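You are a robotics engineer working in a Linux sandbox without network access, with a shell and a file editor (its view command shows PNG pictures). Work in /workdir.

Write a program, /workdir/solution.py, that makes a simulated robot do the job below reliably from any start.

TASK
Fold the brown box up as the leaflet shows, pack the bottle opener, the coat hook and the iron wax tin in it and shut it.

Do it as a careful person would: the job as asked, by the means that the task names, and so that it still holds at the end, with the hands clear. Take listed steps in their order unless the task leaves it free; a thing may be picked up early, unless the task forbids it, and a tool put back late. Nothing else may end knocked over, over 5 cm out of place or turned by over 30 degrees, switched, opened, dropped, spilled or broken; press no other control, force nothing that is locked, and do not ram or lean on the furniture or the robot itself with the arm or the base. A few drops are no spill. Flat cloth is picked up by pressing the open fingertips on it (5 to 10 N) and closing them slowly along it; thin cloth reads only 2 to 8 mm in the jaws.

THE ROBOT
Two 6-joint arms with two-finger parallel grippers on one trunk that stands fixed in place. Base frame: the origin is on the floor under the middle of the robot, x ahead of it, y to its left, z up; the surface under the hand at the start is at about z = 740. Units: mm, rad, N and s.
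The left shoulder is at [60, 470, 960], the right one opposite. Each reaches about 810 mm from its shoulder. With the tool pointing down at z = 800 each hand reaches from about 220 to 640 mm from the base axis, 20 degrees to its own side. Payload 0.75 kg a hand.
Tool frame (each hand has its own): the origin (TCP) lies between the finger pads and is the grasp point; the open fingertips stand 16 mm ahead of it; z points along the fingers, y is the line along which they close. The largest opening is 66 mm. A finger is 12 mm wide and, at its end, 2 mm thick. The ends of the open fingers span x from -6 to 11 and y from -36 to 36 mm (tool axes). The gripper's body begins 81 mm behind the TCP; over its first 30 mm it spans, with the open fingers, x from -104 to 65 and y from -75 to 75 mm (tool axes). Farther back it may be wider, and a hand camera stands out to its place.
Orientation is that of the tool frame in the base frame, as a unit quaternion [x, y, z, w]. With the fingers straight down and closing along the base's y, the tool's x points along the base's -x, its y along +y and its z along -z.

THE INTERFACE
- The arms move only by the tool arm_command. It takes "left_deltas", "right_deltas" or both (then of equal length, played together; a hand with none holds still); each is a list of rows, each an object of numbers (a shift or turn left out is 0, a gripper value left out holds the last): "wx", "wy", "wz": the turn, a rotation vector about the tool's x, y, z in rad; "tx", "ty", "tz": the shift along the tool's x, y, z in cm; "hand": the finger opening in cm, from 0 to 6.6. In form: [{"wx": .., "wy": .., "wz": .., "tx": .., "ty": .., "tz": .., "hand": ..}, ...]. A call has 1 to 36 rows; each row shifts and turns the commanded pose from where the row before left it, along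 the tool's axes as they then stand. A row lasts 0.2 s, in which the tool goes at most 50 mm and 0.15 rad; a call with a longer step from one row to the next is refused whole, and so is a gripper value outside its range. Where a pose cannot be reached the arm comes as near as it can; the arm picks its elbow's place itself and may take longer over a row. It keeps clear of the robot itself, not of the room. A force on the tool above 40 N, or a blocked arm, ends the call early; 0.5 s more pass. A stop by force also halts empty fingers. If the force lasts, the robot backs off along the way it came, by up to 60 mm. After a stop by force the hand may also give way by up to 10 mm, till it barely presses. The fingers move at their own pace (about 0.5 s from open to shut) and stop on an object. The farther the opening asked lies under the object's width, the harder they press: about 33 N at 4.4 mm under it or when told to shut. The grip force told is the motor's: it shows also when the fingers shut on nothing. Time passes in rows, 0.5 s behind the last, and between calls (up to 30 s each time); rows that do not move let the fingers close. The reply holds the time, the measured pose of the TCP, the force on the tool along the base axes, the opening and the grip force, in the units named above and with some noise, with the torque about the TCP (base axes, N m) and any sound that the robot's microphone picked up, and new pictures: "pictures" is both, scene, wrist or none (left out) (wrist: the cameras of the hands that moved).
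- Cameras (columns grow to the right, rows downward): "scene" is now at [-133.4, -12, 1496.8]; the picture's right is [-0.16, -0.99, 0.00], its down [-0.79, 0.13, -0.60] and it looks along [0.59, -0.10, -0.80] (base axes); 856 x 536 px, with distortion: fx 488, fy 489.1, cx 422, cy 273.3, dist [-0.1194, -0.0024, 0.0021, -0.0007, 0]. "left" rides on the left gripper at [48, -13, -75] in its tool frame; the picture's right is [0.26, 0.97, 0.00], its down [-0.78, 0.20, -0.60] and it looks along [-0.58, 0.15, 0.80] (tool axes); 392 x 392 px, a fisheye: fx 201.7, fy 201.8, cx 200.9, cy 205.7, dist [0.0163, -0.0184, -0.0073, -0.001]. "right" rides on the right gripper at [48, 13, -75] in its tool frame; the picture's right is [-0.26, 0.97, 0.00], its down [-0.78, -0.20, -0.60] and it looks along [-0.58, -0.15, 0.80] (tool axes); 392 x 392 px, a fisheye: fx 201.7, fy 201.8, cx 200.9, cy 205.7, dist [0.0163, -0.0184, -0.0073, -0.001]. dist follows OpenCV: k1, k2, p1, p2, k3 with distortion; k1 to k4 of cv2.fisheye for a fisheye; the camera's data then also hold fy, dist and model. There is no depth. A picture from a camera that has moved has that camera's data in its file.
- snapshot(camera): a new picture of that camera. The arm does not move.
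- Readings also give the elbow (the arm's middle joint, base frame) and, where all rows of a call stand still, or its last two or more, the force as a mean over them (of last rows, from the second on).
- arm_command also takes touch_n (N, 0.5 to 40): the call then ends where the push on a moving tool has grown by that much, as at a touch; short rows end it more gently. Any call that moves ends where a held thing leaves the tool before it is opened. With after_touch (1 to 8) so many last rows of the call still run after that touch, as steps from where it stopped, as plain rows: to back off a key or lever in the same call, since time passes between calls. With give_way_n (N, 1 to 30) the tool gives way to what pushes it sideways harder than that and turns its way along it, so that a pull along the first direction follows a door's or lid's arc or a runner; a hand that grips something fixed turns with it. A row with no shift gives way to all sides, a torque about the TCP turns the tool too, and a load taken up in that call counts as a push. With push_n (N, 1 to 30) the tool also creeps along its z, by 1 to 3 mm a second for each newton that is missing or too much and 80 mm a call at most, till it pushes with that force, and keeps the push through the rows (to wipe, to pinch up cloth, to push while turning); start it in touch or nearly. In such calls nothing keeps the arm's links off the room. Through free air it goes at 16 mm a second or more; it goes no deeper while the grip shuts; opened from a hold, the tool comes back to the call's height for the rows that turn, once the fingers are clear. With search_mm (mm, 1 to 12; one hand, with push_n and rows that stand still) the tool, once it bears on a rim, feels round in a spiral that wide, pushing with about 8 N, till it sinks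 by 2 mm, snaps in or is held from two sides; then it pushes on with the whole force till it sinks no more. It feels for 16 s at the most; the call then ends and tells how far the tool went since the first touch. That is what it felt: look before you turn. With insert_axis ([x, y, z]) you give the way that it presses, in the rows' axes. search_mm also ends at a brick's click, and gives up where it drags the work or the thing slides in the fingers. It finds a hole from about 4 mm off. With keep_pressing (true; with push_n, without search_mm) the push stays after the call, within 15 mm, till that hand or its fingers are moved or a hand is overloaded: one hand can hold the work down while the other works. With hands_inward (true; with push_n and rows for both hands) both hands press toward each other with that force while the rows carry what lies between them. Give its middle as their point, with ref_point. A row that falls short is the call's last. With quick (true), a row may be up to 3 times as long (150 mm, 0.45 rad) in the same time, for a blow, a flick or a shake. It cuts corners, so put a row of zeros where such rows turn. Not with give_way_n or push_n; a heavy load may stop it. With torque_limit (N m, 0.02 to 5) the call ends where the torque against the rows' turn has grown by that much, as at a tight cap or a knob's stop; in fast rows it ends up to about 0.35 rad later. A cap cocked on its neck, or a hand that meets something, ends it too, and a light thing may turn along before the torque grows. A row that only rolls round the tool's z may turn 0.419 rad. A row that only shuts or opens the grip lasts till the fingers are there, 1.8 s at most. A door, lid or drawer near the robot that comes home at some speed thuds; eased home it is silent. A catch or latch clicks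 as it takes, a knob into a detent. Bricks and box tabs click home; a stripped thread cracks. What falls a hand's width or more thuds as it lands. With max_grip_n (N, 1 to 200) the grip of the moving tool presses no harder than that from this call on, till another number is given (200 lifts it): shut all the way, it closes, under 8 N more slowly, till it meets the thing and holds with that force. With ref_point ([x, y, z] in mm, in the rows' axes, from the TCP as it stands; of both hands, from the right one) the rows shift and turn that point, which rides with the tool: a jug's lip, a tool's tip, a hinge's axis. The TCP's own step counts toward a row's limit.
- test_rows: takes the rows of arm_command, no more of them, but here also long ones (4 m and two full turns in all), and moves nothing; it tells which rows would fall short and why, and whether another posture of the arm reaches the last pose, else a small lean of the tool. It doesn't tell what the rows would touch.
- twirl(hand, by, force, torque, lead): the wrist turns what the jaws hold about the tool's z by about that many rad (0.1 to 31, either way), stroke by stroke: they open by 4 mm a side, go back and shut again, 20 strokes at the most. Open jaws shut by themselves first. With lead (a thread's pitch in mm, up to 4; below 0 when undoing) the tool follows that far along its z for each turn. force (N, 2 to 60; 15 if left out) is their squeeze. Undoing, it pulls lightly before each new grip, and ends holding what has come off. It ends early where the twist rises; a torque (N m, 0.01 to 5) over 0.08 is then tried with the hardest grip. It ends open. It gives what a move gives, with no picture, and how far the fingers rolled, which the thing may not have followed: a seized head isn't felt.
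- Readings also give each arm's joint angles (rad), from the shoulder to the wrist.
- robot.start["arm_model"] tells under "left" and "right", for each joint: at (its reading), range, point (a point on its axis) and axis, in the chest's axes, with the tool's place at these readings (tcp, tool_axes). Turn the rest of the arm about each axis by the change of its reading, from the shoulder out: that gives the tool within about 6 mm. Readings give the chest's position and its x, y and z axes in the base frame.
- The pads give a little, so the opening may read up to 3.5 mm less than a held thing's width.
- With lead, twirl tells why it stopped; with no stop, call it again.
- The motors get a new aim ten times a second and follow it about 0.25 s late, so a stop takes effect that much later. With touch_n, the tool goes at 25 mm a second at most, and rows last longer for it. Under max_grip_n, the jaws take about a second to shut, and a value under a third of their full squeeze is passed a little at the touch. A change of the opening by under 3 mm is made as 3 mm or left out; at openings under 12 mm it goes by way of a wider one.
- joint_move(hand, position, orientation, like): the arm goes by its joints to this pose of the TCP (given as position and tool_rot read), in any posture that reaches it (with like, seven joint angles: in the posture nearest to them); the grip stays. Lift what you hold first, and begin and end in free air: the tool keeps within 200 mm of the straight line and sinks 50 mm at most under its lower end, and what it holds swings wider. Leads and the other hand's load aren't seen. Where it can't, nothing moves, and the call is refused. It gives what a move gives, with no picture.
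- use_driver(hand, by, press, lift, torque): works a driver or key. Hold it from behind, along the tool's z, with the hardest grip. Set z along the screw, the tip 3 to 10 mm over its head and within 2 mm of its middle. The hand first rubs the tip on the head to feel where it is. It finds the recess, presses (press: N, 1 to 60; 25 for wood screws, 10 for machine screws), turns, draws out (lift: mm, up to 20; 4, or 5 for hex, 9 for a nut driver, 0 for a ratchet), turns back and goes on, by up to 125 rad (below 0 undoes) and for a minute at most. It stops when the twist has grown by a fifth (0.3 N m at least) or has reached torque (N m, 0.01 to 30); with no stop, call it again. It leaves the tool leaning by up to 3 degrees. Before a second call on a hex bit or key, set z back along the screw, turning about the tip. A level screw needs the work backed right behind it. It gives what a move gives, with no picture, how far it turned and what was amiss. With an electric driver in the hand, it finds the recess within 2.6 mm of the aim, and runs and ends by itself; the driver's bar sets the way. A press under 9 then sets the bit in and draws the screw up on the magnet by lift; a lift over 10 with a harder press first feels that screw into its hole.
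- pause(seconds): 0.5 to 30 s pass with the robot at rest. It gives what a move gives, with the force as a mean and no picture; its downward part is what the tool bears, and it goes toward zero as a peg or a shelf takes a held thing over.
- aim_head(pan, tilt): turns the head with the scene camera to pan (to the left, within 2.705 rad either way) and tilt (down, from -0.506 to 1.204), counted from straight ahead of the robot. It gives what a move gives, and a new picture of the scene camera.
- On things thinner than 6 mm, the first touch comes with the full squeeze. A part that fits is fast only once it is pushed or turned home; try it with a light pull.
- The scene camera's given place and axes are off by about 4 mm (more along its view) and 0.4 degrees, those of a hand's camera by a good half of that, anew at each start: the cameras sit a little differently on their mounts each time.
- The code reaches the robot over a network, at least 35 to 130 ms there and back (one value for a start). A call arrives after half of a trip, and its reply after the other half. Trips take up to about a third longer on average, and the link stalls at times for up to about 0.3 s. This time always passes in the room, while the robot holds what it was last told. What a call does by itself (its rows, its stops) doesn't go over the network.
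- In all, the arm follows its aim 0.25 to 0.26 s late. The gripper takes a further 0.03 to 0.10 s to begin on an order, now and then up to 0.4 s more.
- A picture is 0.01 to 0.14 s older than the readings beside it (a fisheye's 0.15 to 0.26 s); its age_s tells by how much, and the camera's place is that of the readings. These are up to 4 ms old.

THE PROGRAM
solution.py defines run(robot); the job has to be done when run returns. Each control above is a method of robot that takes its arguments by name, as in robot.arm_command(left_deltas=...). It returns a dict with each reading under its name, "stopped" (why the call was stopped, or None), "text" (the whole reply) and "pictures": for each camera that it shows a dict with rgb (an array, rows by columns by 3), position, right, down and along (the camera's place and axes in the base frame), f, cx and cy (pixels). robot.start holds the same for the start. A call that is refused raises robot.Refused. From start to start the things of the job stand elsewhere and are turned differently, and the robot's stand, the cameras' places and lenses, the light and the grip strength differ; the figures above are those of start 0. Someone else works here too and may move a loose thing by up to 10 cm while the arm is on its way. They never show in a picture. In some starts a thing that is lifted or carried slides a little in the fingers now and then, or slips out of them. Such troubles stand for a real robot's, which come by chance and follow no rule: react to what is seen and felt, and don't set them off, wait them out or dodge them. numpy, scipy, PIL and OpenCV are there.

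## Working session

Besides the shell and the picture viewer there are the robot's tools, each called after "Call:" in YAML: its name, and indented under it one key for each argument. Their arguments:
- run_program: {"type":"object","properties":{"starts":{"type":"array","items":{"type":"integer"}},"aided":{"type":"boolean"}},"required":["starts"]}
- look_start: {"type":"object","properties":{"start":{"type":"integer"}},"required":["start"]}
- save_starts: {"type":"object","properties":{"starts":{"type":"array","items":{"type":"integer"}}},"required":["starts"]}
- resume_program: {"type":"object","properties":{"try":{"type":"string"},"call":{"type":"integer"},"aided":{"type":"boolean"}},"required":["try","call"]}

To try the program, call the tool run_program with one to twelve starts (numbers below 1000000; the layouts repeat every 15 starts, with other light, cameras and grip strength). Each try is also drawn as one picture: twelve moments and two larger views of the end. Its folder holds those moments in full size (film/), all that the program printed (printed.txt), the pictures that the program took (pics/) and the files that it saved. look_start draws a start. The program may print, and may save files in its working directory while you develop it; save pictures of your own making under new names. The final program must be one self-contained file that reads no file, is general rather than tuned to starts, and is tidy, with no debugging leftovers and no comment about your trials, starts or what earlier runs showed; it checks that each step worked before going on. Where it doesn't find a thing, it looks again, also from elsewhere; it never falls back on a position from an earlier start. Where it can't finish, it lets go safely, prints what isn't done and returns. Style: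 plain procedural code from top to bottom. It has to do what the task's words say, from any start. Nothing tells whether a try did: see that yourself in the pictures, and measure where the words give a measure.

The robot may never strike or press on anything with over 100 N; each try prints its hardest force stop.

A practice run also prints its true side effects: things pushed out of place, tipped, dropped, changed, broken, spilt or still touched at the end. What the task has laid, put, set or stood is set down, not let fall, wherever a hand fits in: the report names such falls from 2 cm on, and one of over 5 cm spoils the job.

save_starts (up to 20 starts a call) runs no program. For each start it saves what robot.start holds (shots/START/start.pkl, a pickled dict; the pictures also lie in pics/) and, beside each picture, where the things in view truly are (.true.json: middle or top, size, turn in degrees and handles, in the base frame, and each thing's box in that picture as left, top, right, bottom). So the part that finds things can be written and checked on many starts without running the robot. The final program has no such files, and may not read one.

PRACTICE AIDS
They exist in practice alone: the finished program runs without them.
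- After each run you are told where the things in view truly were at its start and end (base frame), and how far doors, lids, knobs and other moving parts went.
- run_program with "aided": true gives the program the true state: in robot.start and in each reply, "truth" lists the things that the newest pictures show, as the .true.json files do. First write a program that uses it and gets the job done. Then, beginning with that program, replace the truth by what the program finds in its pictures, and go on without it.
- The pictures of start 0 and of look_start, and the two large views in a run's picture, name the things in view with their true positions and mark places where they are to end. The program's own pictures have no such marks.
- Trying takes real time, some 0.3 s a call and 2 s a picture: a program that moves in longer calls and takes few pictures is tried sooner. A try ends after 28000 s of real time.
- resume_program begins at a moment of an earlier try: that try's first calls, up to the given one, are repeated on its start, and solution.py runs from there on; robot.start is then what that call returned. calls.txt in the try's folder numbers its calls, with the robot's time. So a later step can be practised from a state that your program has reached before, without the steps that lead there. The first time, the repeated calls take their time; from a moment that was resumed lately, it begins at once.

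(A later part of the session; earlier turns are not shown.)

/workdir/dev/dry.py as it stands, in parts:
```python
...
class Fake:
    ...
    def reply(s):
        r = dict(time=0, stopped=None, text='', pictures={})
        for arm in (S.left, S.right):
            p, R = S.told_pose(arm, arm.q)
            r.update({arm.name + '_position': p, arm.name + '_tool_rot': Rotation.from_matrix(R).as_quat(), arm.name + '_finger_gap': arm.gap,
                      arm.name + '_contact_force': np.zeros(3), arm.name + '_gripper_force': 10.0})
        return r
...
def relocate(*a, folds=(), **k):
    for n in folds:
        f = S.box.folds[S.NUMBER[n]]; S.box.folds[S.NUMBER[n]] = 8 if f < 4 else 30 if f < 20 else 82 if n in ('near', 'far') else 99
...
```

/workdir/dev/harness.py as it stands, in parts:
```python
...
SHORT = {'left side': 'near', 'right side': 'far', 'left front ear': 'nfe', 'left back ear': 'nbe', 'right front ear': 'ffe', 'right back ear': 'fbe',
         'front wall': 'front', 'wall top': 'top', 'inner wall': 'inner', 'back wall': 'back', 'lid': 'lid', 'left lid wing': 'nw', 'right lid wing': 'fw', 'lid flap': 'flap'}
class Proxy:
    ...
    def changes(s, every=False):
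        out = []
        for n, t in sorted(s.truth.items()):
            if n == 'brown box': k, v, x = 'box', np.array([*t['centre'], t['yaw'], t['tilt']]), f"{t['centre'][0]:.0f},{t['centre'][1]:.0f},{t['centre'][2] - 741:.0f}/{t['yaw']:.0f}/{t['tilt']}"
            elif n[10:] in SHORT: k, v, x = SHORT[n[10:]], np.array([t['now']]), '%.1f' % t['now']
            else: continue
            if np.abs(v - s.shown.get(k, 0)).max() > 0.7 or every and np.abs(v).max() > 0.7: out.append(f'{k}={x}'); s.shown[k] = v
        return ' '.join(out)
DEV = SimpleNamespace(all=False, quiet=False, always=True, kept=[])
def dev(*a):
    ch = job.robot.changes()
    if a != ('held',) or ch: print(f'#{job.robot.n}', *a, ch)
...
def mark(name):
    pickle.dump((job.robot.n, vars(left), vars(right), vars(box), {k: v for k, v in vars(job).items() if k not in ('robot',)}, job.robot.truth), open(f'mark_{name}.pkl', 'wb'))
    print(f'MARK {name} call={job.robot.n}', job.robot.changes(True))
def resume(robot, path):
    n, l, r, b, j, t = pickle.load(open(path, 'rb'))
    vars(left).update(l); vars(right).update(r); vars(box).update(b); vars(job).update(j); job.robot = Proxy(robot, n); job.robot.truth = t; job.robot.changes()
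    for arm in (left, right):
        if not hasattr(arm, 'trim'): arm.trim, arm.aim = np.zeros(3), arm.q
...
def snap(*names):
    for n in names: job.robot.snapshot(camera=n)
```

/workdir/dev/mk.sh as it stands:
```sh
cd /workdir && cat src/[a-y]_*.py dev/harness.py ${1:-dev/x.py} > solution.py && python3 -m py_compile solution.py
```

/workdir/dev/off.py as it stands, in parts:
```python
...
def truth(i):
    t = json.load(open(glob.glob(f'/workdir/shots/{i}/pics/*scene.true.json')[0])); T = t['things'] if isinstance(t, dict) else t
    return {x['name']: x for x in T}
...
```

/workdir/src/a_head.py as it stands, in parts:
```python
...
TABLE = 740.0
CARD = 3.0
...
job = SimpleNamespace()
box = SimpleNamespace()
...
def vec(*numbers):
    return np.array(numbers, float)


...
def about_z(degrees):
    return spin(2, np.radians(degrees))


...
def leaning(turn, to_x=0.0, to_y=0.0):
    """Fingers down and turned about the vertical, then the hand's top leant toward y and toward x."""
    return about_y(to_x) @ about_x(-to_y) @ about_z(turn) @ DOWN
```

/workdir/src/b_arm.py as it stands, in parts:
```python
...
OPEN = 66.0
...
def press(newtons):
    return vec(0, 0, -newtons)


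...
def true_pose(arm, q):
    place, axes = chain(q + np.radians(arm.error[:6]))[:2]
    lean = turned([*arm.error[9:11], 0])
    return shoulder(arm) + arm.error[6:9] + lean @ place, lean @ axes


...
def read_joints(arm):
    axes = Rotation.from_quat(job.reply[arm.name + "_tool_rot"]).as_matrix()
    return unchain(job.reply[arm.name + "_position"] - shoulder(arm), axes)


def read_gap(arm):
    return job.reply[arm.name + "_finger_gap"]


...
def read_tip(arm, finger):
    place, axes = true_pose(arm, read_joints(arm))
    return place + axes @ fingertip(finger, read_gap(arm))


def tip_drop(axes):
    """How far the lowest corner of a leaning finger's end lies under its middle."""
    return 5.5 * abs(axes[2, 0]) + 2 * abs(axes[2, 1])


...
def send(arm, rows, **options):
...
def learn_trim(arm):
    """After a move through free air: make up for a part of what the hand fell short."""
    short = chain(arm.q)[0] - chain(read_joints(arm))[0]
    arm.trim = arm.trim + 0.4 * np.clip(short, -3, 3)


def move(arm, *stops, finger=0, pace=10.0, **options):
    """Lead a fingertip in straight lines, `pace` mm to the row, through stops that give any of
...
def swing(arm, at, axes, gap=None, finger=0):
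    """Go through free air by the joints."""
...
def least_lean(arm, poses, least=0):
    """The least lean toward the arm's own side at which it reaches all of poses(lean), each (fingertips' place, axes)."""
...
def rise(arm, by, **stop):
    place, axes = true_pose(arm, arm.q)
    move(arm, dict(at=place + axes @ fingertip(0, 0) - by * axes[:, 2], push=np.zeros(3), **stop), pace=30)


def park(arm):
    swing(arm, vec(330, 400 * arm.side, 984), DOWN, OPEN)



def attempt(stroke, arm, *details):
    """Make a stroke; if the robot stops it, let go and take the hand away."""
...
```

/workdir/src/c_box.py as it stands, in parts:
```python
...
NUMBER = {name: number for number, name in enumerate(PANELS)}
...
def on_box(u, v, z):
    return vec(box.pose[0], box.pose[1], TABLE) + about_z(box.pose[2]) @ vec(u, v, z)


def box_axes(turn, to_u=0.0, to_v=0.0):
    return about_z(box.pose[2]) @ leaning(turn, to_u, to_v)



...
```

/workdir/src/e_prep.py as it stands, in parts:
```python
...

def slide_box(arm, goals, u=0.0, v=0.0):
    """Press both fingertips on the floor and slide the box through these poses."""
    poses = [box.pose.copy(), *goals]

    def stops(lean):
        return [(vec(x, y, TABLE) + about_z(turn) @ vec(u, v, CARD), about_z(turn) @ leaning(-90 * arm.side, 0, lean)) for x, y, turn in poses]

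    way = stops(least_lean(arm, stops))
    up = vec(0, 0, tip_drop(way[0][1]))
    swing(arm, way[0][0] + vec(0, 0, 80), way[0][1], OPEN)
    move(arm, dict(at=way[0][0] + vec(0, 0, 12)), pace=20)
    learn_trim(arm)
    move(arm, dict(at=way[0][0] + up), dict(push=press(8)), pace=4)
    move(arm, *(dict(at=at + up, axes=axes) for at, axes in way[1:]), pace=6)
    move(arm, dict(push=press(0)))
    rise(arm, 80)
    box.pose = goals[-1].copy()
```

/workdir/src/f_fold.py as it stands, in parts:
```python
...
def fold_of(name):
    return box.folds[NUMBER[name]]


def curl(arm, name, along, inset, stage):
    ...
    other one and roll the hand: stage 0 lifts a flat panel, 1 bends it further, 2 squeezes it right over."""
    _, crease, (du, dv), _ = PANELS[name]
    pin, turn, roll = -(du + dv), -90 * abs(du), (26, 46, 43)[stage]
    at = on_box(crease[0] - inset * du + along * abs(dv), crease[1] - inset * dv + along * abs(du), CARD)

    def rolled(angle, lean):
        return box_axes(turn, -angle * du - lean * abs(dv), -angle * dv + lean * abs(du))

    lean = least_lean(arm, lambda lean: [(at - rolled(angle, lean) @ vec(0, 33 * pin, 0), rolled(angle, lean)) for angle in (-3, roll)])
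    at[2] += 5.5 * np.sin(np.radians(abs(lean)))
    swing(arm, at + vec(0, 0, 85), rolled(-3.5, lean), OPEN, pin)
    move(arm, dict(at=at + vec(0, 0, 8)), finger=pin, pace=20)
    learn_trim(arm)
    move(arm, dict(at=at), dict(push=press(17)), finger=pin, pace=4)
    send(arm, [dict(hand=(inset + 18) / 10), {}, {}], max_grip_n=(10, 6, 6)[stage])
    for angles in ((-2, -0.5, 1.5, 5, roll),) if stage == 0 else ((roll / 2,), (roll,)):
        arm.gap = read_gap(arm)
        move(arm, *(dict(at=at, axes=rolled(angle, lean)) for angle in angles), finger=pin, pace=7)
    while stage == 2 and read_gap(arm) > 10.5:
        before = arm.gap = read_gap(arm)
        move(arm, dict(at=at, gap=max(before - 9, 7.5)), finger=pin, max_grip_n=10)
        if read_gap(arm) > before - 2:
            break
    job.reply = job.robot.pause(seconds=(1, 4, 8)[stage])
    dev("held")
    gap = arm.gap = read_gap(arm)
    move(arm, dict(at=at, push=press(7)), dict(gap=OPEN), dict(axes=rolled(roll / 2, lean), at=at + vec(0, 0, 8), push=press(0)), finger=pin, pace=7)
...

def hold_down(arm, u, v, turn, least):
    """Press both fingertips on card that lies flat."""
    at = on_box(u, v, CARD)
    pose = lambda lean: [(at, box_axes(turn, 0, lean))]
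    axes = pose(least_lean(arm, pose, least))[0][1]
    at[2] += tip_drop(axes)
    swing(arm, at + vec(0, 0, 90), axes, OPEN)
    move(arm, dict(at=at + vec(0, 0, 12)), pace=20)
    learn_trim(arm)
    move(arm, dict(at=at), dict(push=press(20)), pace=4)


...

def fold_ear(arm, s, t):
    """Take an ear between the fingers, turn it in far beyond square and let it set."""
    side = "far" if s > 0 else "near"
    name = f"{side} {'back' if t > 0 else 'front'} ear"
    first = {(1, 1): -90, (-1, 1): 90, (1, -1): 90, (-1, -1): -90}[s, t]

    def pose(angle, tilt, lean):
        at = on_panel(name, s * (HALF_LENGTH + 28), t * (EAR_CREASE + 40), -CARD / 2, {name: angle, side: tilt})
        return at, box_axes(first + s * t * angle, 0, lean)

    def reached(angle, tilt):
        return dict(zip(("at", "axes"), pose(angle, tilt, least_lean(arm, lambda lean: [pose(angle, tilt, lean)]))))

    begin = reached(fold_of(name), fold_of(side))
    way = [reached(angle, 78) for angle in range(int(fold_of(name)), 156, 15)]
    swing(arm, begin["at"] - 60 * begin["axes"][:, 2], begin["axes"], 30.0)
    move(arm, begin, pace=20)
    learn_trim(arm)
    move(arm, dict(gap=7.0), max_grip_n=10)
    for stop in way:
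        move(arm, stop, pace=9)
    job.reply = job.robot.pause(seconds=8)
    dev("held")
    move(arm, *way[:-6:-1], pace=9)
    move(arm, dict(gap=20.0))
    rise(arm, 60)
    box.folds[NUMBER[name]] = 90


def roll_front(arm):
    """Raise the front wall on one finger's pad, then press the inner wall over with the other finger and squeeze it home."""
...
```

```bash
cd /workdir && head -16 runs/031_start0/printed.txt | cut -c1-150; cat > dev/x.py <<'EOF'
def run(robot):
    resume(robot, '/workdir/runs/031_start0/mark_slid.pkl')
    arm = left; DEV.quiet = True
    def say(tag, pin):
        R = about_z(box.pose[2]); p, A = true_pose(arm, read_joints(arm))
        roll = np.degrees(np.arcsin(-(R.T @ A[:, 1])[2]))
        T = R.T @ job.reply['left_ft_torque']; F = R.T @ job.reply['left_contact_force']
        print(tag, 'roll %.1f' % roll, 'pin', R.T @ (read_tip(arm, pin) - on_box(0, 0, 0)), 'O', R.T @ (read_tip(arm, -pin) - on_box(0, 0, 0)), 'Tu %.2f' % T[0], 'F', F.round(), 'g', read_gap(arm), job.reply['left_gripper_force'], job.robot.changes())
    for lean in (14,):
        pin = 1
        at = on_box(5, -117.7, CARD + 5.5 * np.sin(np.radians(lean)))
        rolled = lambda angle: box_axes(0, -lean, angle)
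        swing(arm, at + vec(0, 0, 85), rolled(-7), OPEN, pin)
        move(arm, dict(at=at + vec(0, 0, 8)), finger=pin, pace=20); learn_trim(arm); say('air', pin)
        move(arm, dict(at=at), dict(push=press(17)), finger=pin, pace=4); say('down', pin)
        for angle in (-6, -5, -4, -3, -2, -1, 0, 1, -1, -2, -3, -4, -5):
            move(arm, dict(at=at, axes=rolled(angle)), finger=pin); say(angle, pin)
        snap('left')
        send(arm, [dict(hand=3.2), {}, {}], max_grip_n=10); say('shut', pin); arm.gap = read_gap(arm)
        snap('left')
        for angle in (-4, -3, -2, -1, 0, 1, 2, 4):
            move(arm, dict(at=at, axes=rolled(angle)), finger=pin); say(angle, pin)
        snap('left')
EOF
sh dev/mk.sh
```

```text
 319l [-0 -0 3] e[-1 0 -0] F14 g66.1/0 box=365,116,0/7/0
 320l [21 6 3] e[-9 -6 -1] F12 g65.2/0 box=377,113,0/6/0
 321l [21 6 3] e[-2 -3 -0] F2 g66.1/0 box=381,114,0/7/0
#325 seen 356 [383.2 112.5   6.9] 
MARK slid call=325 box=381,114,0/7/0 nbe=88.0 nfe=84.4 near=77.5 fbe=88.7 ffe=86.0 far=74.7
 328l [6 -151 3] e[-3 -1 0] F26 g66.1/0 box=380,114,0/7/0 top=0.8
 329l [6 -151 3] e[-3 0 1] F25 g59.9/8 box=381,112,0/7/0
 330l [0 -145 17] e[-2 7 -4] F12 g37.0/0 box=381,112,1/6/0 nfe=98.6
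#331 held box=381,112,0/6/0
 332l [2 -150 20] e[1 1 -0] F1 g65.8/0 box=382,114,1/7/0 nfe=84.8
#336 seen 295 [384.2 112.5   6.9] 
#339 seen 301 [384.  112.7   6.9] 
 342l [6 -151 3] e[0 -3 1] F20 g66.1/1 box=382,114,0/7/0
 343l [6 -151 3] e[0 1 1] F25 g58.0/9 box=381,114,0/7/0
 344l [0 -144 17] e[-1 9 -5] F12 g32.2/0 box=380,115,0/6/0 nfe=91.6
 346l [2 -150 20] e[1 -0 1] F2 g65.8/0 box=381,117,1/6/0 nfe=84.6
```

Call:
resume_program:
  try: "031_start0"
  call: 325
  aided: true

```text
start 0: the program crashed; ended at 564 s after 0 calls; force stops 0; side effects: none; picture: runs/032_start0/film.png
truly, at the start (base frame, mm): brown box middle [433.0, 10.0, 741.0], turned -1.0 degrees; bottle opener middle [263.0, -197.0, 748.0], turned 95.0 degrees; brown box inside top [433.0, 11.0, 743.0], turned -1.0 degrees; coat hook middle [492.0, -203.0, 749.0], turned 150.0 degrees; iron wax tin middle [345.0, -226.0, 749.0], turned 75.0 degrees; brown box left side middle [317.0, 11.0, 741.0], turned to 0.0 degrees (shut 90.0, open 0.0); brown box left front ear middle [316.0, -92.0, 741.0], turned to -0.0 degrees (shut 90.0, open 0.0); brown box left back ear middle [318.0, 111.0, 741.0], turned to 0.0 degrees (shut 90.0, open 0.0); brown box front wall middle [432.0, -92.0, 741.0], turned to -0.0 degrees (shut 90.0, open 0.0); brown box back wall middle [434.0, 111.0, 741.0], turned to -0.0 degrees (shut 90.0, open 0.0); brown box wall top middle [431.0, -120.0, 741.0], turned to -0.0 degrees (shut 90.0, open 0.0); brown box inner wall middle [431.0, -147.0, 741.0], turned to -0.0 degrees (shut 90.0, open 0.0); brown box right side middle [549.0, 8.0, 741.0], turned to 0.0 degrees (shut 90.0, open 0.0); brown box left lid wing middle [329.0, 211.0, 741.0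], turned to 0.0 degrees (shut 90.0, open 0.0); brown box right front ear middle [548.0, -94.0, 741.0], turned to -0.0 degrees (shut 90.0, open 0.0); brown box lid middle [435.0, 207.0, 741.0], turned to 0.0 degrees (shut 90.0, open 0.0)
truly, at the end (base frame, mm): brown box middle [381.0, 114.0, 741.0], turned 7.0 degrees; bottle opener middle [263.0, -197.0, 748.0], turned 95.0 degrees; brown box inside top [381.0, 116.0, 743.0], turned 7.0 degrees; coat hook middle [492.0, -203.0, 749.0], turned 150.0 degrees; iron wax tin middle [345.0, -226.0, 749.0], turned 75.0 degrees; brown box right back ear middle [443.0, 195.0, 772.0], turned to 88.7 degrees (shut 90.0, open 0.0); brown box right side middle [478.0, 125.0, 765.0], turned to 74.7 degrees (shut 90.0, open 0.0); brown box left back ear middle [303.0, 180.0, 771.0], turned to 88.0 degrees (shut 90.0, open 0.0); brown box right front ear middle [459.0, 47.0, 773.0], turned to 86.0 degrees (shut 90.0, open 0.0); brown box left side middle [285.0, 103.0, 766.0], turned to 77.5 degrees (shut 90.0, open 0.0); brown box left front ear middle [322.0, 31.0, 772.0], turned to 84.4 degrees (shut 90.0, open 0.0); brown box back wall middle [369.0, 215.0, 741.0], turned to -0.0 degrees (shut 90.0, open 0.0); brown box front wall middle [392.0, 13.0, 742.0], turned to 0.0 degrees (shut 90.0, open 0.0); brown box wall top middle [395.0, -14.0, 742.0], turned to -0.0 degrees (shut 90.0, open 0.0); brown box inner wall middle [399.0, -42.0, 742.0], turned to 0.0 degrees (shut 90.0, open 0.0); brown box lid middle [358.0, 310.0, 741.0], turned to 0.0 degrees (shut 90.0, open 0.0)
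truly, parts that move: brown box left side turns from 90 (shut) to 0 (open) degrees: 0 at the start, 0 to 77.5 on the way, 77.5 at the end; brown box left front ear turns from 90 (shut) to 0 (open) degrees: -0 at the start, -0 to 84.6 on the way, 84.4 at the end; brown box left back ear turns from 90 (shut) to 0 (open) degrees: 0 at the start, 0 to 88.2 on the way, 88 at the end; brown box front wall turns from 90 (shut) to 0 (open) degrees: -0 at the start, -0 to 0.1 on the way, 0 at the end; brown box back wall turns from 90 (shut) to 0 (open) degrees: -0 at the start, -0.1 to -0 on the way, -0 at the end; brown box wall top turns from 90 (shut) to 0 (open) degrees: -0 at the start, -0 to -0 on the way, -0 at the end; brown box inner wall turns from 90 (shut) to 0 (open) degrees: -0 at the start, -0 to -0 on the way, 0 at the end; brown box right side turns from 90 (shut) to 0 (open) degrees: 0 at the start, 0 to 74.7 on the way, 74.7 at the end
Traceback (most recent call last):
  File "solution.py", line 823, in run
    swing(arm, at + vec(0, 0, 85), rolled(-7), OPEN, pin)
    ~~~~~^^^^^^^^^^^^^^^^^^^^^^^^^^^^^^^^^^^^^^^^^^^^^^^^
  File "solution.py", line 265, in swing
    raise Trouble(f"the {arm.name} hand cannot reach {at.round()}")
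<run_path>.Trouble: the left hand cannot reach [402.  -4. 829.]
```

```bash
cd /workdir && sed -i 's/for lean in (14,)/for lean in (18,)/; s/swing(arm, at + vec(0, 0, 85), rolled(-7)/swing(arm, at + vec(0, 0, 85), rolled(0)/; s/move(arm, dict(at=at + vec(0, 0, 8)), finger=pin, pace=20); learn_trim/move(arm, dict(at=at + vec(0, 0, 12), axes=rolled(-7)), finger=pin, pace=20); learn_trim/' dev/x.py && sh dev/mk.sh && python3 dev/dry.py | tail -2
```

```text
TROUBLE the left hand cannot reach [402.  -4. 793.] ['run:824']
```

```bash
cd /workdir && python3 - <<'EOF'
p='src/e_prep.py'; s=open(p).read()
s=s.replace('''    move(arm, dict(at=way[0][0] + up), dict(push=press(8)), pace=4)
    move(arm, *(dict(at=at + up, axes=axes) for at, axes in way[1:]), pace=6)
    move(arm, dict(push=press(0)))
''','''    move(arm, dict(at=way[0][0] + up), dict(push=press(14)), pace=4)
    for (before, _), (at, axes) in zip(way, way[1:]):
        drag = 5 * (at - before) / max(np.linalg.norm(at - before), 10)
        move(arm, dict(push=press(14) + drag), dict(at=at + up, axes=axes), pace=6)
    move(arm, dict(push=press(0)))
''')
open(p,'w').write(s)
EOF
sed -i 's/    arm = left; DEV.quiet = True/    slide_box(left, [vec(385, 137, 0)]); relocate(left); mark("slid"); arm = left; DEV.quiet = True/; s/for lean in (18,)/for lean in (14,)/' dev/x.py && sh dev/mk.sh && python3 dev/dry.py | tail -2
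```

```text
Traceback (most recent call last):
  File "/workdir/dev/dry.py", line 91, in <module>
    try: S.run(FAKE); print('dry ok', FAKE.n, 'calls')
         ~~~~~^^^^^^
  File "solution.py", line 826, in run
    move(arm, dict(at=at + vec(0, 0, 12), axes=rolled(-7)), finger=pin, pace=20); learn_trim(arm); say('air', pin)
                                                                                                   ~~~^^^^^^^^^^^^
  File "solution.py", line 819, in say
    T = R.T @ job.reply['left_ft_torque']; F = R.T @ job.reply['left_contact_force']
              ~~~~~~~~~^^^^^^^^^^^^^^^^^^
KeyError: 'left_ft_torque'
```

```bash
cd /workdir && sed -i "s/arm.name + '_contact_force': np.zeros(3),/arm.name + '_contact_force': np.zeros(3), arm.name + '_ft_torque': np.zeros(3),/" dev/dry.py && python3 dev/dry.py | tail -1
```

```text
dry ok 31 calls
```

Call:
resume_program:
  try: "031_start0"
  call: 325
  aided: true

```text
start 0: the program ran to its end; ended at 605 s after 37 calls; force stops 0; side effects: gift box front is still touched; gift box inner is still touched; picture: runs/033_start0/film.png
truly, at the start (base frame, mm): brown box middle [433.0, 10.0, 741.0], turned -1.0 degrees; bottle opener middle [263.0, -197.0, 748.0], turned 95.0 degrees; brown box inside top [433.0, 11.0, 743.0], turned -1.0 degrees; coat hook middle [492.0, -203.0, 749.0], turned 150.0 degrees; iron wax tin middle [345.0, -226.0, 749.0], turned 75.0 degrees; brown box left side middle [317.0, 11.0, 741.0], turned to 0.0 degrees (shut 90.0, open 0.0); brown box left front ear middle [316.0, -92.0, 741.0], turned to -0.0 degrees (shut 90.0, open 0.0); brown box left back ear middle [318.0, 111.0, 741.0], turned to 0.0 degrees (shut 90.0, open 0.0); brown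 box front wall middle [432.0, -92.0, 741.0], turned to -0.0 degrees (shut 90.0, open 0.0); brown box back wall middle [434.0, 111.0, 741.0], turned to -0.0 degrees (shut 90.0, open 0.0); brown box wall top middle [431.0, -120.0, 741.0], turned to -0.0 degrees (shut 90.0, open 0.0); brown box inner wall middle [431.0, -147.0, 741.0], turned to -0.0 degrees (shut 90.0, open 0.0); brown box right side middle [549.0, 8.0, 741.0], turned to 0.0 degrees (shut 90.0, open 0.0); brown box left lid wing middle [329.0, 211.0, 741.0], turned to 0.0 degrees (shut 90.0, open 0.0); brown box right front ear middle [548.0, -94.0, 741.0], turned to -0.0 degrees (shut 90.0, open 0.0); brown box lid middle [435.0, 207.0, 741.0], turned to 0.0 degrees (shut 90.0, open 0.0)
truly, at the end (base frame, mm): brown box middle [384.0, 150.0, 741.0], turned 5.0 degrees; bottle opener middle [263.0, -197.0, 748.0], turned 95.0 degrees; brown box inside top [384.0, 152.0, 743.0], turned 5.0 degrees; coat hook middle [492.0, -203.0, 749.0], turned 150.0 degrees; iron wax tin middle [345.0, -226.0, 749.0], turned 75.0 degrees; brown box inner wall middle [396.0, -6.0, 746.0], turned to 4.2 degrees (shut 90.0, open 0.0); brown box wall top middle [394.0, 21.0, 742.0], turned to 4.4 degrees (shut 90.0, open 0.0); brown box front wall middle [392.0, 49.0, 741.0], turned to -0.1 degrees (shut 90.0, open 0.0); brown box left front ear middle [322.0, 69.0, 772.0], turned to 84.0 degrees (shut 90.0, open 0.0); brown box right front ear middle [460.0, 80.0, 773.0], turned to 85.7 degrees (shut 90.0, open 0.0); brown box right side middle [482.0, 158.0, 765.0], turned to 74.7 degrees (shut 90.0, open 0.0); brown box left side middle [288.0, 142.0, 766.0], turned to 77.5 degrees (shut 90.0, open 0.0); brown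 box right back ear middle [450.0, 229.0, 772.0], turned to 88.3 degrees (shut 90.0, open 0.0); brown box left back ear middle [309.0, 219.0, 771.0], turned to 87.6 degrees (shut 90.0, open 0.0); brown box back wall middle [376.0, 251.0, 741.0], turned to -0.0 degrees (shut 90.0, open 0.0); brown box lid middle [369.0, 347.0, 741.0], turned to 0.0 degrees (shut 90.0, open 0.0)
truly, parts that move: brown box left side turns from 90 (shut) to 0 (open) degrees: 0 at the start, 0 to 77.5 on the way, 77.5 at the end; brown box left front ear turns from 90 (shut) to 0 (open) degrees: -0 at the start, -0 to 84.4 on the way, 84 at the end; brown box left back ear turns from 90 (shut) to 0 (open) degrees: 0 at the start, 0 to 88 on the way, 87.6 at the end; brown box front wall turns from 90 (shut) to 0 (open) degrees: -0 at the start, -0.1 to -0 on the way, -0.1 at the end; brown box back wall turns from 90 (shut) to 0 (open) degrees: -0 at the start, -0 to 0.1 on the way, -0 at the end; brown box wall top turns from 90 (shut) to 0 (open) degrees: -0 at the start, -0 to 4.4 on the way, 4.4 at the end; brown box inner wall turns from 90 (shut) to 0 (open) degrees: -0 at the start, -0 to 4.2 on the way, 4.2 at the end; brown box right side turns from 90 (shut) to 0 (open) degrees: 0 at the start, 0 to 74.7 on the way, 74.7 at the end
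F [-3. 12. 25.] g 64.1 0.0 
-6 roll -3.8 pin [   2.9 -120.2    6.1] O [   7.3 -184.9    1.8] Tu -0.29 F [ 4. -3. 14.] g 65.0 0.0 
-5 roll -2.9 pin [   2.9 -119.9    5.1] O [   7.2 -184.9    1.8] Tu -0.30 F [ 4. -4. 12.] g 65.2 0.0 
-4 roll -1.6 pin [   2.7 -119.7    4.2] O [   6.8 -185.6    2.3] Tu 0.47 F [ 5. -7. 12.] g 66.1 0.1 
-3 roll -1.0 pin [   2.7 -119.9    4.2] O [   6.1 -185.6    3.1] Tu 0.50 F [ 5. -7. 11.] g 65.8 0.1 
-2 roll -0.4 pin [   2.6 -119.7    4.2] O [   5.3 -185.7    3.8] Tu 0.48 F [ 5. -7. 12.] g 66.1 0.1 
-1 roll 0.8 pin [   2.6 -119.7    4.2] O [   5.  -185.5    5.1] Tu 0.40 F [ 5. -8. 11.] g 65.8 0.1 
0 roll 1.6 pin [   2.6 -119.7    4.3] O [   4.8 -185.5    6.1] Tu 0.46 F [ 5. -7. 12.] g 65.8 0.0 
1 roll 2.6 pin [   2.6 -119.7    4.3] O [   4.5 -185.4    7.3] Tu 0.41 F [ 4. -7. 11.] g 65.8 0.1 
-1 roll 0.7 pin [   2.7 -119.8    4.3] O [   4.7 -185.8    5.2] Tu 0.63 F [-1.  7. 21.] g 66.1 0.2 
-2 roll -0.1 pin [   2.7 -119.8    4.3] O [   5.1 -185.8    4.2] Tu 0.64 F [-2.  6. 20.] g 66.1 0.1 
-3 roll -1.2 pin [   2.8 -120.     4.2] O [   5.3 -186.1    2.8] Tu 0.63 F [-3.  7. 22.] g 66.1 0.0 
-4 roll -2.3 pin [   2.4 -120.4    4.5] O [   5.4 -185.8    1.9] Tu -0.37 F [-3. 13. 22.] g 65.5 0.0 box=387,148,1/5/0
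-5 roll -2.9 pin [   2.  -121.4    4.8] O [   5.3 -185.7    1.6] Tu -0.63 F [-5. 14. 23.] g 64.4 0.1 
shut roll -2.5 pin [   2.3 -130.1    4.4] O [   4.9 -184.5    2. ] Tu 0.03 F [ 0.  4. 20.] g 54.6 8.7 box=387,143,0/5/0
-4 roll -1.4 pin [  -0.8 -125.6    4.3] O [   1.  -179.4    3. ] Tu 0.33 F [  5. -11.  10.] g 53.8 9.2 box=383,147,1/6/0 top=1.2
-3 roll -0.7 pin [  -0.9 -125.2    4.1] O [   1.  -178.9    3.4] Tu 0.37 F [  4. -10.  11.] g 53.8 8.6 box=383,148,1/6/0 inner=0.8
-2 roll 0.2 pin [  -1.4 -124.6    4.1] O [   0.2 -178.4    4.3] Tu 0.33 F [  5. -10.  10.] g 53.8 8.4 box=383,148,1/5/0
-1 roll 0.9 pin [  -1.7 -124.1    4.3] O [  -0.2 -177.6    5.1] Tu 0.32 F [  5. -10.  10.] g 53.5 8.2 box=383,148,0/5/0 inner=1.7 top=2.1
0 roll 1.7 pin [  -1.7 -124.1    4.3] O [  -0.5 -177.6    5.9] Tu 0.36 F [ 5. -9. 10.] g 53.5 8.6 box=383,149,1/5/0
1 roll 2.7 pin [  -2.  -123.6    4.2] O [  -1.  -177.     6.7] Tu 0.34 F [  5. -10.  10.] g 53.5 8.3 box=384,149,1/5/0 inner=2.8 top=3.1
2 roll 3.5 pin [  -2.1 -123.6    4.2] O [  -1.1 -177.     7.4] Tu 0.34 F [  5. -10.  10.] g 53.5 7.8 box=384,149,0/5/0
4 roll 5.2 pin [  -2.  -123.1    4.2] O [  -1.3 -176.4    9.1] Tu 0.39 F [ 4. -9.  9.] g 53.5 7.9 box=384,150,0/5/0 inner=4.2 top=4.4
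```

```bash
cd /workdir && head -8 runs/033_start0/printed.txt | cut -c1-170; sed -n 1,12p runs/033_start0/calls.txt | cut -c1-100; ls runs/033_start0/pics | head
```

```text
 329l [5 24 3] e[6 9 -0] F9 g66.1/0 box=387,149,0/5/0
#334 seen 327 [388.7 147.2   5.7] 
MARK slid call=334 box=387,149,0/5/0 nbe=87.6 nfe=84.1 near=77.5 fbe=88.4 ffe=85.8 far=74.7
air roll -6.7 pin [   4.7 -117.4   16.7] O [   6.4 -183.1    9. ] Tu -0.05 F [-5. 10.  2.] g 66.1 0.0 
down roll -5.0 pin [   3.2 -121.3    7.6] O [   7. -185.    2.] Tu -0.50 F [-3. 12. 25.] g 64.1 0.0 
-6 roll -3.8 pin [   2.9 -120.2    6.1] O [   7.3 -184.9    1.8] Tu -0.29 F [ 4. -3. 14.] g 65.0 0.0 
-5 roll -2.9 pin [   2.9 -119.9    5.1] O [   7.2 -184.9    1.8] Tu -0.30 F [ 4. -4. 12.] g 65.2 0.0 
-4 roll -1.6 pin [   2.7 -119.7    4.2] O [   6.8 -185.6    2.3] Tu 0.47 F [ 5. -7. 12.] g 66.1 0.1 
1 2.6 s joint_move
2 4.1 s joint_move
3 5.6 s aim_head
4 6.7 s pause
5 6.8 s snapshot
6 8.1 s pause
7 8.2 s snapshot
8 11.3 s arm_command
9 12.4 s pause
10 12.5 s snapshot
11 15.1 s arm_command
12 16.3 s pause
376_left.json
376_left.png
384_scene.json
384_scene.png
385_left.json
385_left.png
402_left.json
402_left.png
404_left.json
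404_left.png
```

```bash
cd /workdir && python3 - <<'EOF'
p='src/f_fold.py'; s=open(p).read()
s=s.replace('''    swing(arm, at + vec(0, 0, 85), rolled(-3.5, lean), OPEN, pin)
    move(arm, dict(at=at + vec(0, 0, 8)), finger=pin, pace=20)
    learn_trim(arm)
    move(arm, dict(at=at), dict(push=press(17)), finger=pin, pace=4)
    send(arm, [dict(hand=(inset + 18) / 10), {}, {}], max_grip_n=(10, 6, 6)[stage])
    for angles in ((-2, -0.5, 1.5, 5, roll),) if stage == 0 else ((roll / 2,), (roll,)):
        arm.gap = read_gap(arm)
        move(arm, *(dict(at=at, axes=rolled(angle, lean)) for angle in angles), finger=pin, pace=7)
''','''    swing(arm, at + vec(0, 0, 85), rolled(0, lean), OPEN, pin)
    move(arm, dict(at=at + vec(0, 0, 8), axes=rolled(-2.5, lean)), finger=pin, pace=20)
    learn_trim(arm)
    move(arm, dict(at=at), dict(push=press(17)), finger=pin, pace=4)
    if stage == 0:
        # Roll the outer finger down onto the table, then back till it has just left it.
        angle, lowest = -2.5, np.inf
        while angle > -9 and read_tip(arm, -pin)[2] < lowest - 0.45:
            angle, lowest = angle - 1, read_tip(arm, -pin)[2]
            move(arm, dict(at=at, axes=rolled(angle, lean)), finger=pin)
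        while angle < 0 and read_tip(arm, -pin)[2] < lowest + 0.25:
            angle, lowest = angle + 0.5, min(lowest, read_tip(arm, -pin)[2])
            move(arm, dict(at=at, axes=rolled(angle, lean)), finger=pin)
        dev("level", angle, read_tip(arm, -pin)[2] - lowest)
    send(arm, [dict(hand=(inset + 18) / 10), {}, {}], max_grip_n=(10, 6, 6)[stage])
    for angles in ((angle + 1.5, angle + 4, roll),) if stage == 0 else ((roll / 2,), (roll,)):
        arm.gap = read_gap(arm)
        move(arm, *(dict(at=at, axes=rolled(angle, lean)) for angle in angles), finger=pin, pace=7)
''')
s=s.replace("for angle in (-3, roll)])","for angle in (-7, roll)])")
a=s.index('def hold_down('); b=s.index('def fold_ear(')
s=s[:a]+s[b:]
open(p,'w').write(s)

p='src/e_prep.py'; s=open(p).read()
a=s.index('def slide_box(')
s=s[:a]+'''def hold_down(arm, u, v, turn, least, force=18, poses=()):
    """Press the fingertips on card that lies flat, and drag it through these poses of the box."""
    way = [vec(x, y, TABLE) + about_z(yaw) @ vec(u, v, CARD) for x, y, yaw in (box.pose, *poses)]
    axes = leaning(turn, 0, least_lean(arm, lambda lean: [(at, leaning(turn, 0, lean)) for at in way], least))
    way = [at + vec(0, 0, tip_drop(axes)) for at in way]
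    swing(arm, way[0] + vec(0, 0, 90), axes, 4.0)
    move(arm, dict(at=way[0] + vec(0, 0, 12)), pace=20)
    learn_trim(arm)
    move(arm, dict(at=way[0]), dict(push=press(force)), pace=4)
    if poses:
        move(arm, *(dict(at=at) for at in way[1:]), pace=7)
        lag = (way[-1] - read_tip(arm, 0)) * vec(1, 1, 0)
        move(arm, dict(at=way[-1] + lag * 0.8), pace=5)
        box.pose = vec(*poses[-1])


def let_up(arm):
    move(arm, dict(at=read_tip(arm, 0) + vec(0, 0, 4), push=press(0)))
    rise(arm, 90)


def slide_box(arm, *places):
    hold_down(arm, 0, 0, -90 * arm.side, 0, 10, [(x, y, box.pose[2]) for x, y in places])
    let_up(arm)


def square_box():
    """Turn the blank about its front wall, which the right hand holds, till it lies square to the robot."""
    pivot = on_box(0, -105, 0)
    poses = [(*(pivot + about_z(yaw) @ vec(0, 105, 0))[:2], yaw) for yaw in np.linspace(box.pose[2], 0, 6)[1:]]
    hold_down(right, 0, -105, 90, 10, 10)
    hold_down(left, 0, 190, -90, 0, 12, poses)
    let_up(left)
    let_up(right)
    park(right)
'''
open(p,'w').write(s)
EOF
cat > dev/x.py <<'EOF'
def true_fold(*names):
    if hasattr(DEV, 'dry'): return
    long = {v: k for k, v in SHORT.items()}
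    for n in names:
        box.folds[NUMBER[n]] = job.robot.truth['brown box ' + long[n]]['now']
def run(robot):
    resume(robot, '/workdir/runs/031_start0/mark_slid.pkl')
    square_box(); relocate(left)
    slide_box(left, (388, 128)); relocate(left); mark('slid')
    for k in range(5):
        total = fold_of('top') + fold_of('inner')
        if total > 78: break
        attempt(curl, left, 'inner', 5, 6.8 + min(60 - 52 * np.cos(np.radians(max(total - 8, 0))), 22), int(total > 5) + int(total > 24))
        snap('scene'); true_fold('top', 'inner')
        if hasattr(DEV, 'dry'): box.folds[NUMBER['top']] = box.folds[NUMBER['inner']] = (6, 17, 45)[k]
        relocate(left)
    mark('inner')
    if total < 60: return
    hold_down(left, 0, 105, 90, 12); mark('held')
    DEV.all = True
    roll_front(right)
    let_up(left); snap('scene', 'left', 'right'); mark('front')
EOF
sh dev/mk.sh && python3 dev/dry.py
```

```text
right hold_down:618 d405~other.d405=1 wrist~other.d405=2 rail~other.d405=3 finger+1~other.d405=4
right hold_down:619 d405~other.d405=2 wrist~other.d405=2 d405~other.rail=3 forearm~other.d405=12
right hold_down:621 wrist~other.d405=2 d405~other.rail=3 forearm~other.d405=12
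left hold_down:618 d405~other.d405=24
TROUBLE the left hand cannot reach [393.  10. 744.] ['run:833', 'attempt:300', 'curl:677']
```

```bash
cd /workdir && python3 - <<'EOF'
p='src/f_fold.py'; s=open(p).read()
s=s.replace("while angle > -9 and","while angle > -7 and").replace("for angle in (-7, roll)])","for angle in (-7.5, roll)])")
s=s.replace("swing(arm, at + vec(0, 0, 85), rolled(0, lean), OPEN, pin)","swing(arm, at + vec(0, 0, 85), rolled(5, lean), OPEN, pin)")
open(p,'w').write(s)
p='src/e_prep.py'; s=open(p).read()
s=s.replace('''    hold_down(right, 0, -105, 90, 10, 10)
    hold_down(left, 0, 190, -90, 0, 12, poses)
''','''    park(left)
    hold_down(right, 0, -105, -90, 10, 10)
    hold_down(left, 0, 190, 90, 0, 12, poses)
''')
open(p,'w').write(s)
EOF
sed -i 's/slide_box(left, (388, 128))/slide_box(left, (385, 130))/' dev/x.py; sh dev/mk.sh && python3 dev/dry.py
```

```text
left curl:689 rail~table=19
dry ok 80 calls
```

Call:
resume_program:
  try: "031_start0"
  call: 325
  aided: true

```text
start 0: the program ran to its end; ended at 727 s after 105 calls; force stops 0; side effects: none; picture: runs/034_start0/film.png
truly, at the start (base frame, mm): brown box middle [433.0, 10.0, 741.0], turned -1.0 degrees; bottle opener middle [263.0, -197.0, 748.0], turned 95.0 degrees; brown box inside top [433.0, 11.0, 743.0], turned -1.0 degrees; coat hook middle [492.0, -203.0, 749.0], turned 150.0 degrees; iron wax tin middle [345.0, -226.0, 749.0], turned 75.0 degrees; brown box left side middle [317.0, 11.0, 741.0], turned to 0.0 degrees (shut 90.0, open 0.0); brown box left front ear middle [316.0, -92.0, 741.0], turned to -0.0 degrees (shut 90.0, open 0.0); brown box left back ear middle [318.0, 111.0, 741.0], turned to 0.0 degrees (shut 90.0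, open 0.0); brown box front wall middle [432.0, -92.0, 741.0], turned to -0.0 degrees (shut 90.0, open 0.0); brown box back wall middle [434.0, 111.0, 741.0], turned to -0.0 degrees (shut 90.0, open 0.0); brown box wall top middle [431.0, -120.0, 741.0], turned to -0.0 degrees (shut 90.0, open 0.0); brown box inner wall middle [431.0, -147.0, 741.0], turned to -0.0 degrees (shut 90.0, open 0.0); brown box right side middle [549.0, 8.0, 741.0], turned to 0.0 degrees (shut 90.0, open 0.0); brown box left lid wing middle [329.0, 211.0, 741.0], turned to 0.0 degrees (shut 90.0, open 0.0); brown box right front ear middle [548.0, -94.0, 741.0], turned to -0.0 degrees (shut 90.0, open 0.0); brown box lid middle [435.0, 207.0, 741.0], turned to 0.0 degrees (shut 90.0, open 0.0)
truly, at the end (base frame, mm): brown box middle [391.0, 135.0, 742.0], turned -7.0 degrees; bottle opener middle [263.0, -197.0, 748.0], turned 95.0 degrees; brown box inside top [391.0, 137.0, 743.0], turned -7.0 degrees; coat hook middle [492.0, -203.0, 749.0], turned 150.0 degrees; iron wax tin middle [345.0, -226.0, 749.0], turned 75.0 degrees; brown box wall top middle [375.0, 7.0, 742.0], turned to 0.5 degrees (shut 90.0, open 0.0); brown box left front ear middle [314.0, 68.0, 772.0], turned to 84.1 degrees (shut 90.0, open 0.0); brown box inner wall middle [372.0, -20.0, 742.0], turned to -0.2 degrees (shut 90.0, open 0.0); brown box front wall middle [378.0, 35.0, 742.0], turned to -0.0 degrees (shut 90.0, open 0.0); brown box right front ear middle [451.0, 52.0, 773.0], turned to 85.7 degrees (shut 90.0, open 0.0); brown box left side middle [295.0, 147.0, 766.0], turned to 77.5 degrees (shut 90.0, open 0.0); brown box right side middle [488.0, 123.0, 765.0], turned to 74.7 degrees (shut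 90.0, open 0.0); brown box left back ear middle [330.0, 218.0, 771.0], turned to 87.7 degrees (shut 90.0, open 0.0); brown box right back ear middle [471.0, 200.0, 772.0], turned to 88.4 degrees (shut 90.0, open 0.0); brown box back wall middle [403.0, 236.0, 742.0], turned to -0.0 degrees (shut 90.0, open 0.0); brown box lid middle [415.0, 331.0, 741.0], turned to 0.0 degrees (shut 90.0, open 0.0)
truly, parts that move: brown box left side turns from 90 (shut) to 0 (open) degrees: 0 at the start, 0 to 77.5 on the way, 77.5 at the end; brown box left front ear turns from 90 (shut) to 0 (open) degrees: -0 at the start, -0 to 84.4 on the way, 84.1 at the end; brown box left back ear turns from 90 (shut) to 0 (open) degrees: 0 at the start, 0 to 88 on the way, 87.7 at the end; brown box front wall turns from 90 (shut) to 0 (open) degrees: -0 at the start, -0.1 to 0.1 on the way, -0 at the end; brown box back wall turns from 90 (shut) to 0 (open) degrees: -0 at the start, -0.1 to 0.1 on the way, -0 at the end; brown box wall top turns from 90 (shut) to 0 (open) degrees: -0 at the start, -0 to 1.1 on the way, 0.5 at the end; brown box inner wall turns from 90 (shut) to 0 (open) degrees: -0 at the start, -0.3 to 0.5 on the way, -0.2 at the end; brown box right side turns from 90 (shut) to 0 (open) degrees: 0 at the start, 0 to 74.7 on the way, 74.7 at the end
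1 1 -0] F15 g5.0/0 box=394,111,0/2/0
 346l [-11 21 3] e[-0 -2 -0] F4 g5.0/0 box=385,125,0/1/0
 347l [-11 22 3] e[-1 -2 -0] F3 g5.0/0 box=384,126,0/1/0
 348l [-1 -1 7] e[-0 0 -0] F-4 g5.0/0 box=384,127,1/1/0
#352 seen 312 [386.3 125.3   1.3] 
MARK slid call=352 box=384,127,1/1/0 nbe=87.9 nfe=84.3 near=77.5 fbe=88.6 ffe=85.9 far=74.7
 355l [5 -151 3] e[1 -1 1] F24 g66.1/1 box=384,127,0/1/0 top=0.8
 358l [6 -150 2] e[1 -2 2] F23 g64.1/0 box=384,125,1/1/0
 359l [6 -150 2] e[0 -2 2] F12 g64.7/0 box=384,125,0/1/0
 360l [6 -150 2] e[0 -2 2] F11 g65.5/0 box=383,125,0/1/0
#360 level -4.5 0.6522040796793362 
 362l [1 -145 17] e[-2 7 -4] F11 g41.2/0 box=384,127,1/0/0
#363 held box=384,126,0/0/0
 364l [3 -150 20] e[1 0 1] F2 g65.8/0 box=385,128,1/0/0
#369 seen 303 [386.9 126.2   0. ] 
 373l [6 -151 3] e[1 -3 1] F20 g66.1/1 box=385,128,0/0/0
 375l [6 -150 1] e[1 -4 2] F21 g64.7/0 box=384,127,1/0/0
 376l [6 -150 2] e[1 -4 2] F13 g65.5/0 box=384,127,0/0/0
#377 level -4.5 0.8654082950270094 
 379l [2 -143 17] e[-3 8 -4] F12 g34.7/0 box=385,129,0/-2/0
#380 held box=385,129,1/-2/0
 381l [3 -150 20] e[1 -0 -0] F1 g66.1/0 box=386,131,1/-2/0
#386 seen 316 [387.7 129.1  -1.9] 
 389l [5 -151 3] e[2 -1 1] F23 g66.1/0 box=386,131,0/-2/0
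 391l [6 -150 2] e[2 -1 1] F21 g65.0/0 box=385,130,0/-2/0
#392 level -4.0 0.5392505141558104 
 393l [5 -151 2] e[1 1 1] F10 g59.6/9 box=385,129,0/-2/0
 394l [2 -144 17] e[-1 9 -5] F12 g36.1/0 box=387,131,0/-4/0
#395 held box=387,131,1/-4/0
 396l [3 -150 19] e[1 0 0] F2 g65.8/0 box=387,133,1/-4/0
#401 seen 326 [389.6 131.2  -3.7] 
 406l [5 -150 1] e[0 -2 1] F23 g64.4/0 box=387,132,1/-4/0
 407l [5 -151 2] e[0 -3 1] F12 g65.8/0 box=387,132,0/-4/0
#407 level -4.0 0.4082995874074413 
 408l [5 -151 2] e[0 0 1] F11 g58.8/8 box=387,131,1/-4/0
 409l [3 -144 17] e[-2 6 -4] F10 g40.3/0 box=388,133,0/-6/0
#410 held box=388,132,0/-6/0
 411l [4 -150 19] e[1 -1 -0] F1 g65.5/0 box=389,134,1/-5/0
#416 seen 358 [391.2 132.9  -5.1] 
 419l [5 -151 2] e[-0 -1 0] F20 g66.1/1 box=389,134,0/-5/0
 420l [5 -151 2] e[0 -1 1] F21 g65.5/0 box=388,134,1/-5/0
 421l [5 -151 2] e[-0 -1 1] F13 g65.8/1 box=388,134,0/-5/0
#421 level -3.0 0.5287251820881238 
 422l [5 -151 2] e[0 1 1] F12 g60.2/9 box=388,133,0/-5/0
 423l [3 -145 17] e[-2 8 -5] F6 g37.5/0 box=390,134,0/-7/0
#424 held box=390,133,0/-7/0
 425l [4 -150 19] e[0 -0 0] F2 g66.1/0 box=391,135,1/-7/0
#430 seen 344 [393.  133.9  -6.7] 
MARK inner call=430 box=391,135,1/-7/0 nbe=87.7 nfe=84.1 near=77.5 fbe=88.4 ffe=85.7 far=74.7
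```

```bash
cd /workdir && python3 - <<'EOF'
p='src/f_fold.py'; s=open(p).read()
s=s.replace('''    send(arm, [dict(hand=(inset + 18) / 10), {}, {}], max_grip_n=(10, 6, 6)[stage])
    for angles in ((angle + 1.5, angle + 4, roll),) if stage == 0 else ((roll / 2,), (roll,)):
        arm.gap = read_gap(arm)
        move(arm, *(dict(at=at, axes=rolled(angle, lean)) for angle in angles), finger=pin, pace=7)
''','''    move(arm, dict(push=press(17) + inward), finger=pin)
    send(arm, [dict(hand=(inset + 18) / 10), {}, {}], max_grip_n=(9, 6, 6)[stage])
    for angle in (roll / 2, roll):
        arm.gap = read_gap(arm)
        move(arm, dict(at=at, axes=rolled(angle, lean)), finger=pin, pace=(1.1, 3, 4)[stage])
''')
s=s.replace('''    def rolled(angle, lean):''','''    inward = about_z(box.pose[2]) @ vec(-du, -dv, 0) * 2

    def rolled(angle, lean):''')
open(p,'w').write(s)
EOF
sed -i "s#resume(robot, .*#resume(robot, '/workdir/runs/034_start0/mark_slid.pkl')#; /square_box()/d; /slide_box(left/d" dev/x.py; sh dev/mk.sh && python3 dev/dry.py; head -12 runs/034_start0/printed.txt | cut -c1-140
```

```text
left curl:692 rail~table=19
left curl:692 rail~table=18
left curl:698 rail~table=20
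dry ok 63 calls
 333l [35 188 3] e[-13 -2 -1] F24 g3.4/0 box=390,112,0/3/0
 334l [46 189 3] e[-13 -4 -1] F21 g3.4/0 box=394,111,0/2/0
 335l [-2 187 6] e[1 -0 1] F-2 g5.0/0 box=394,111,1/2/0
#342 seen 368 [396.5 109.8   1.9] 
 345l [0 -0 3] e[1 1 -0] F15 g5.0/0 box=394,111,0/2/0
 346l [-11 21 3] e[-0 -2 -0] F4 g5.0/0 box=385,125,0/1/0
 347l [-11 22 3] e[-1 -2 -0] F3 g5.0/0 box=384,126,0/1/0
 348l [-1 -1 7] e[-0 0 -0] F-4 g5.0/0 box=384,127,1/1/0
#352 seen 312 [386.3 125.3   1.3] 
MARK slid call=352 box=384,127,1/1/0 nbe=87.9 nfe=84.3 near=77.5 fbe=88.6 ffe=85.9 far=74.7
 355l [5 -151 3] e[1 -1 1] F24 g66.1/1 box=384,127,0/1/0 top=0.8
 358l [6 -150 2] e[1 -2 2] F23 g64.1/0 box=384,125,1/1/0
```

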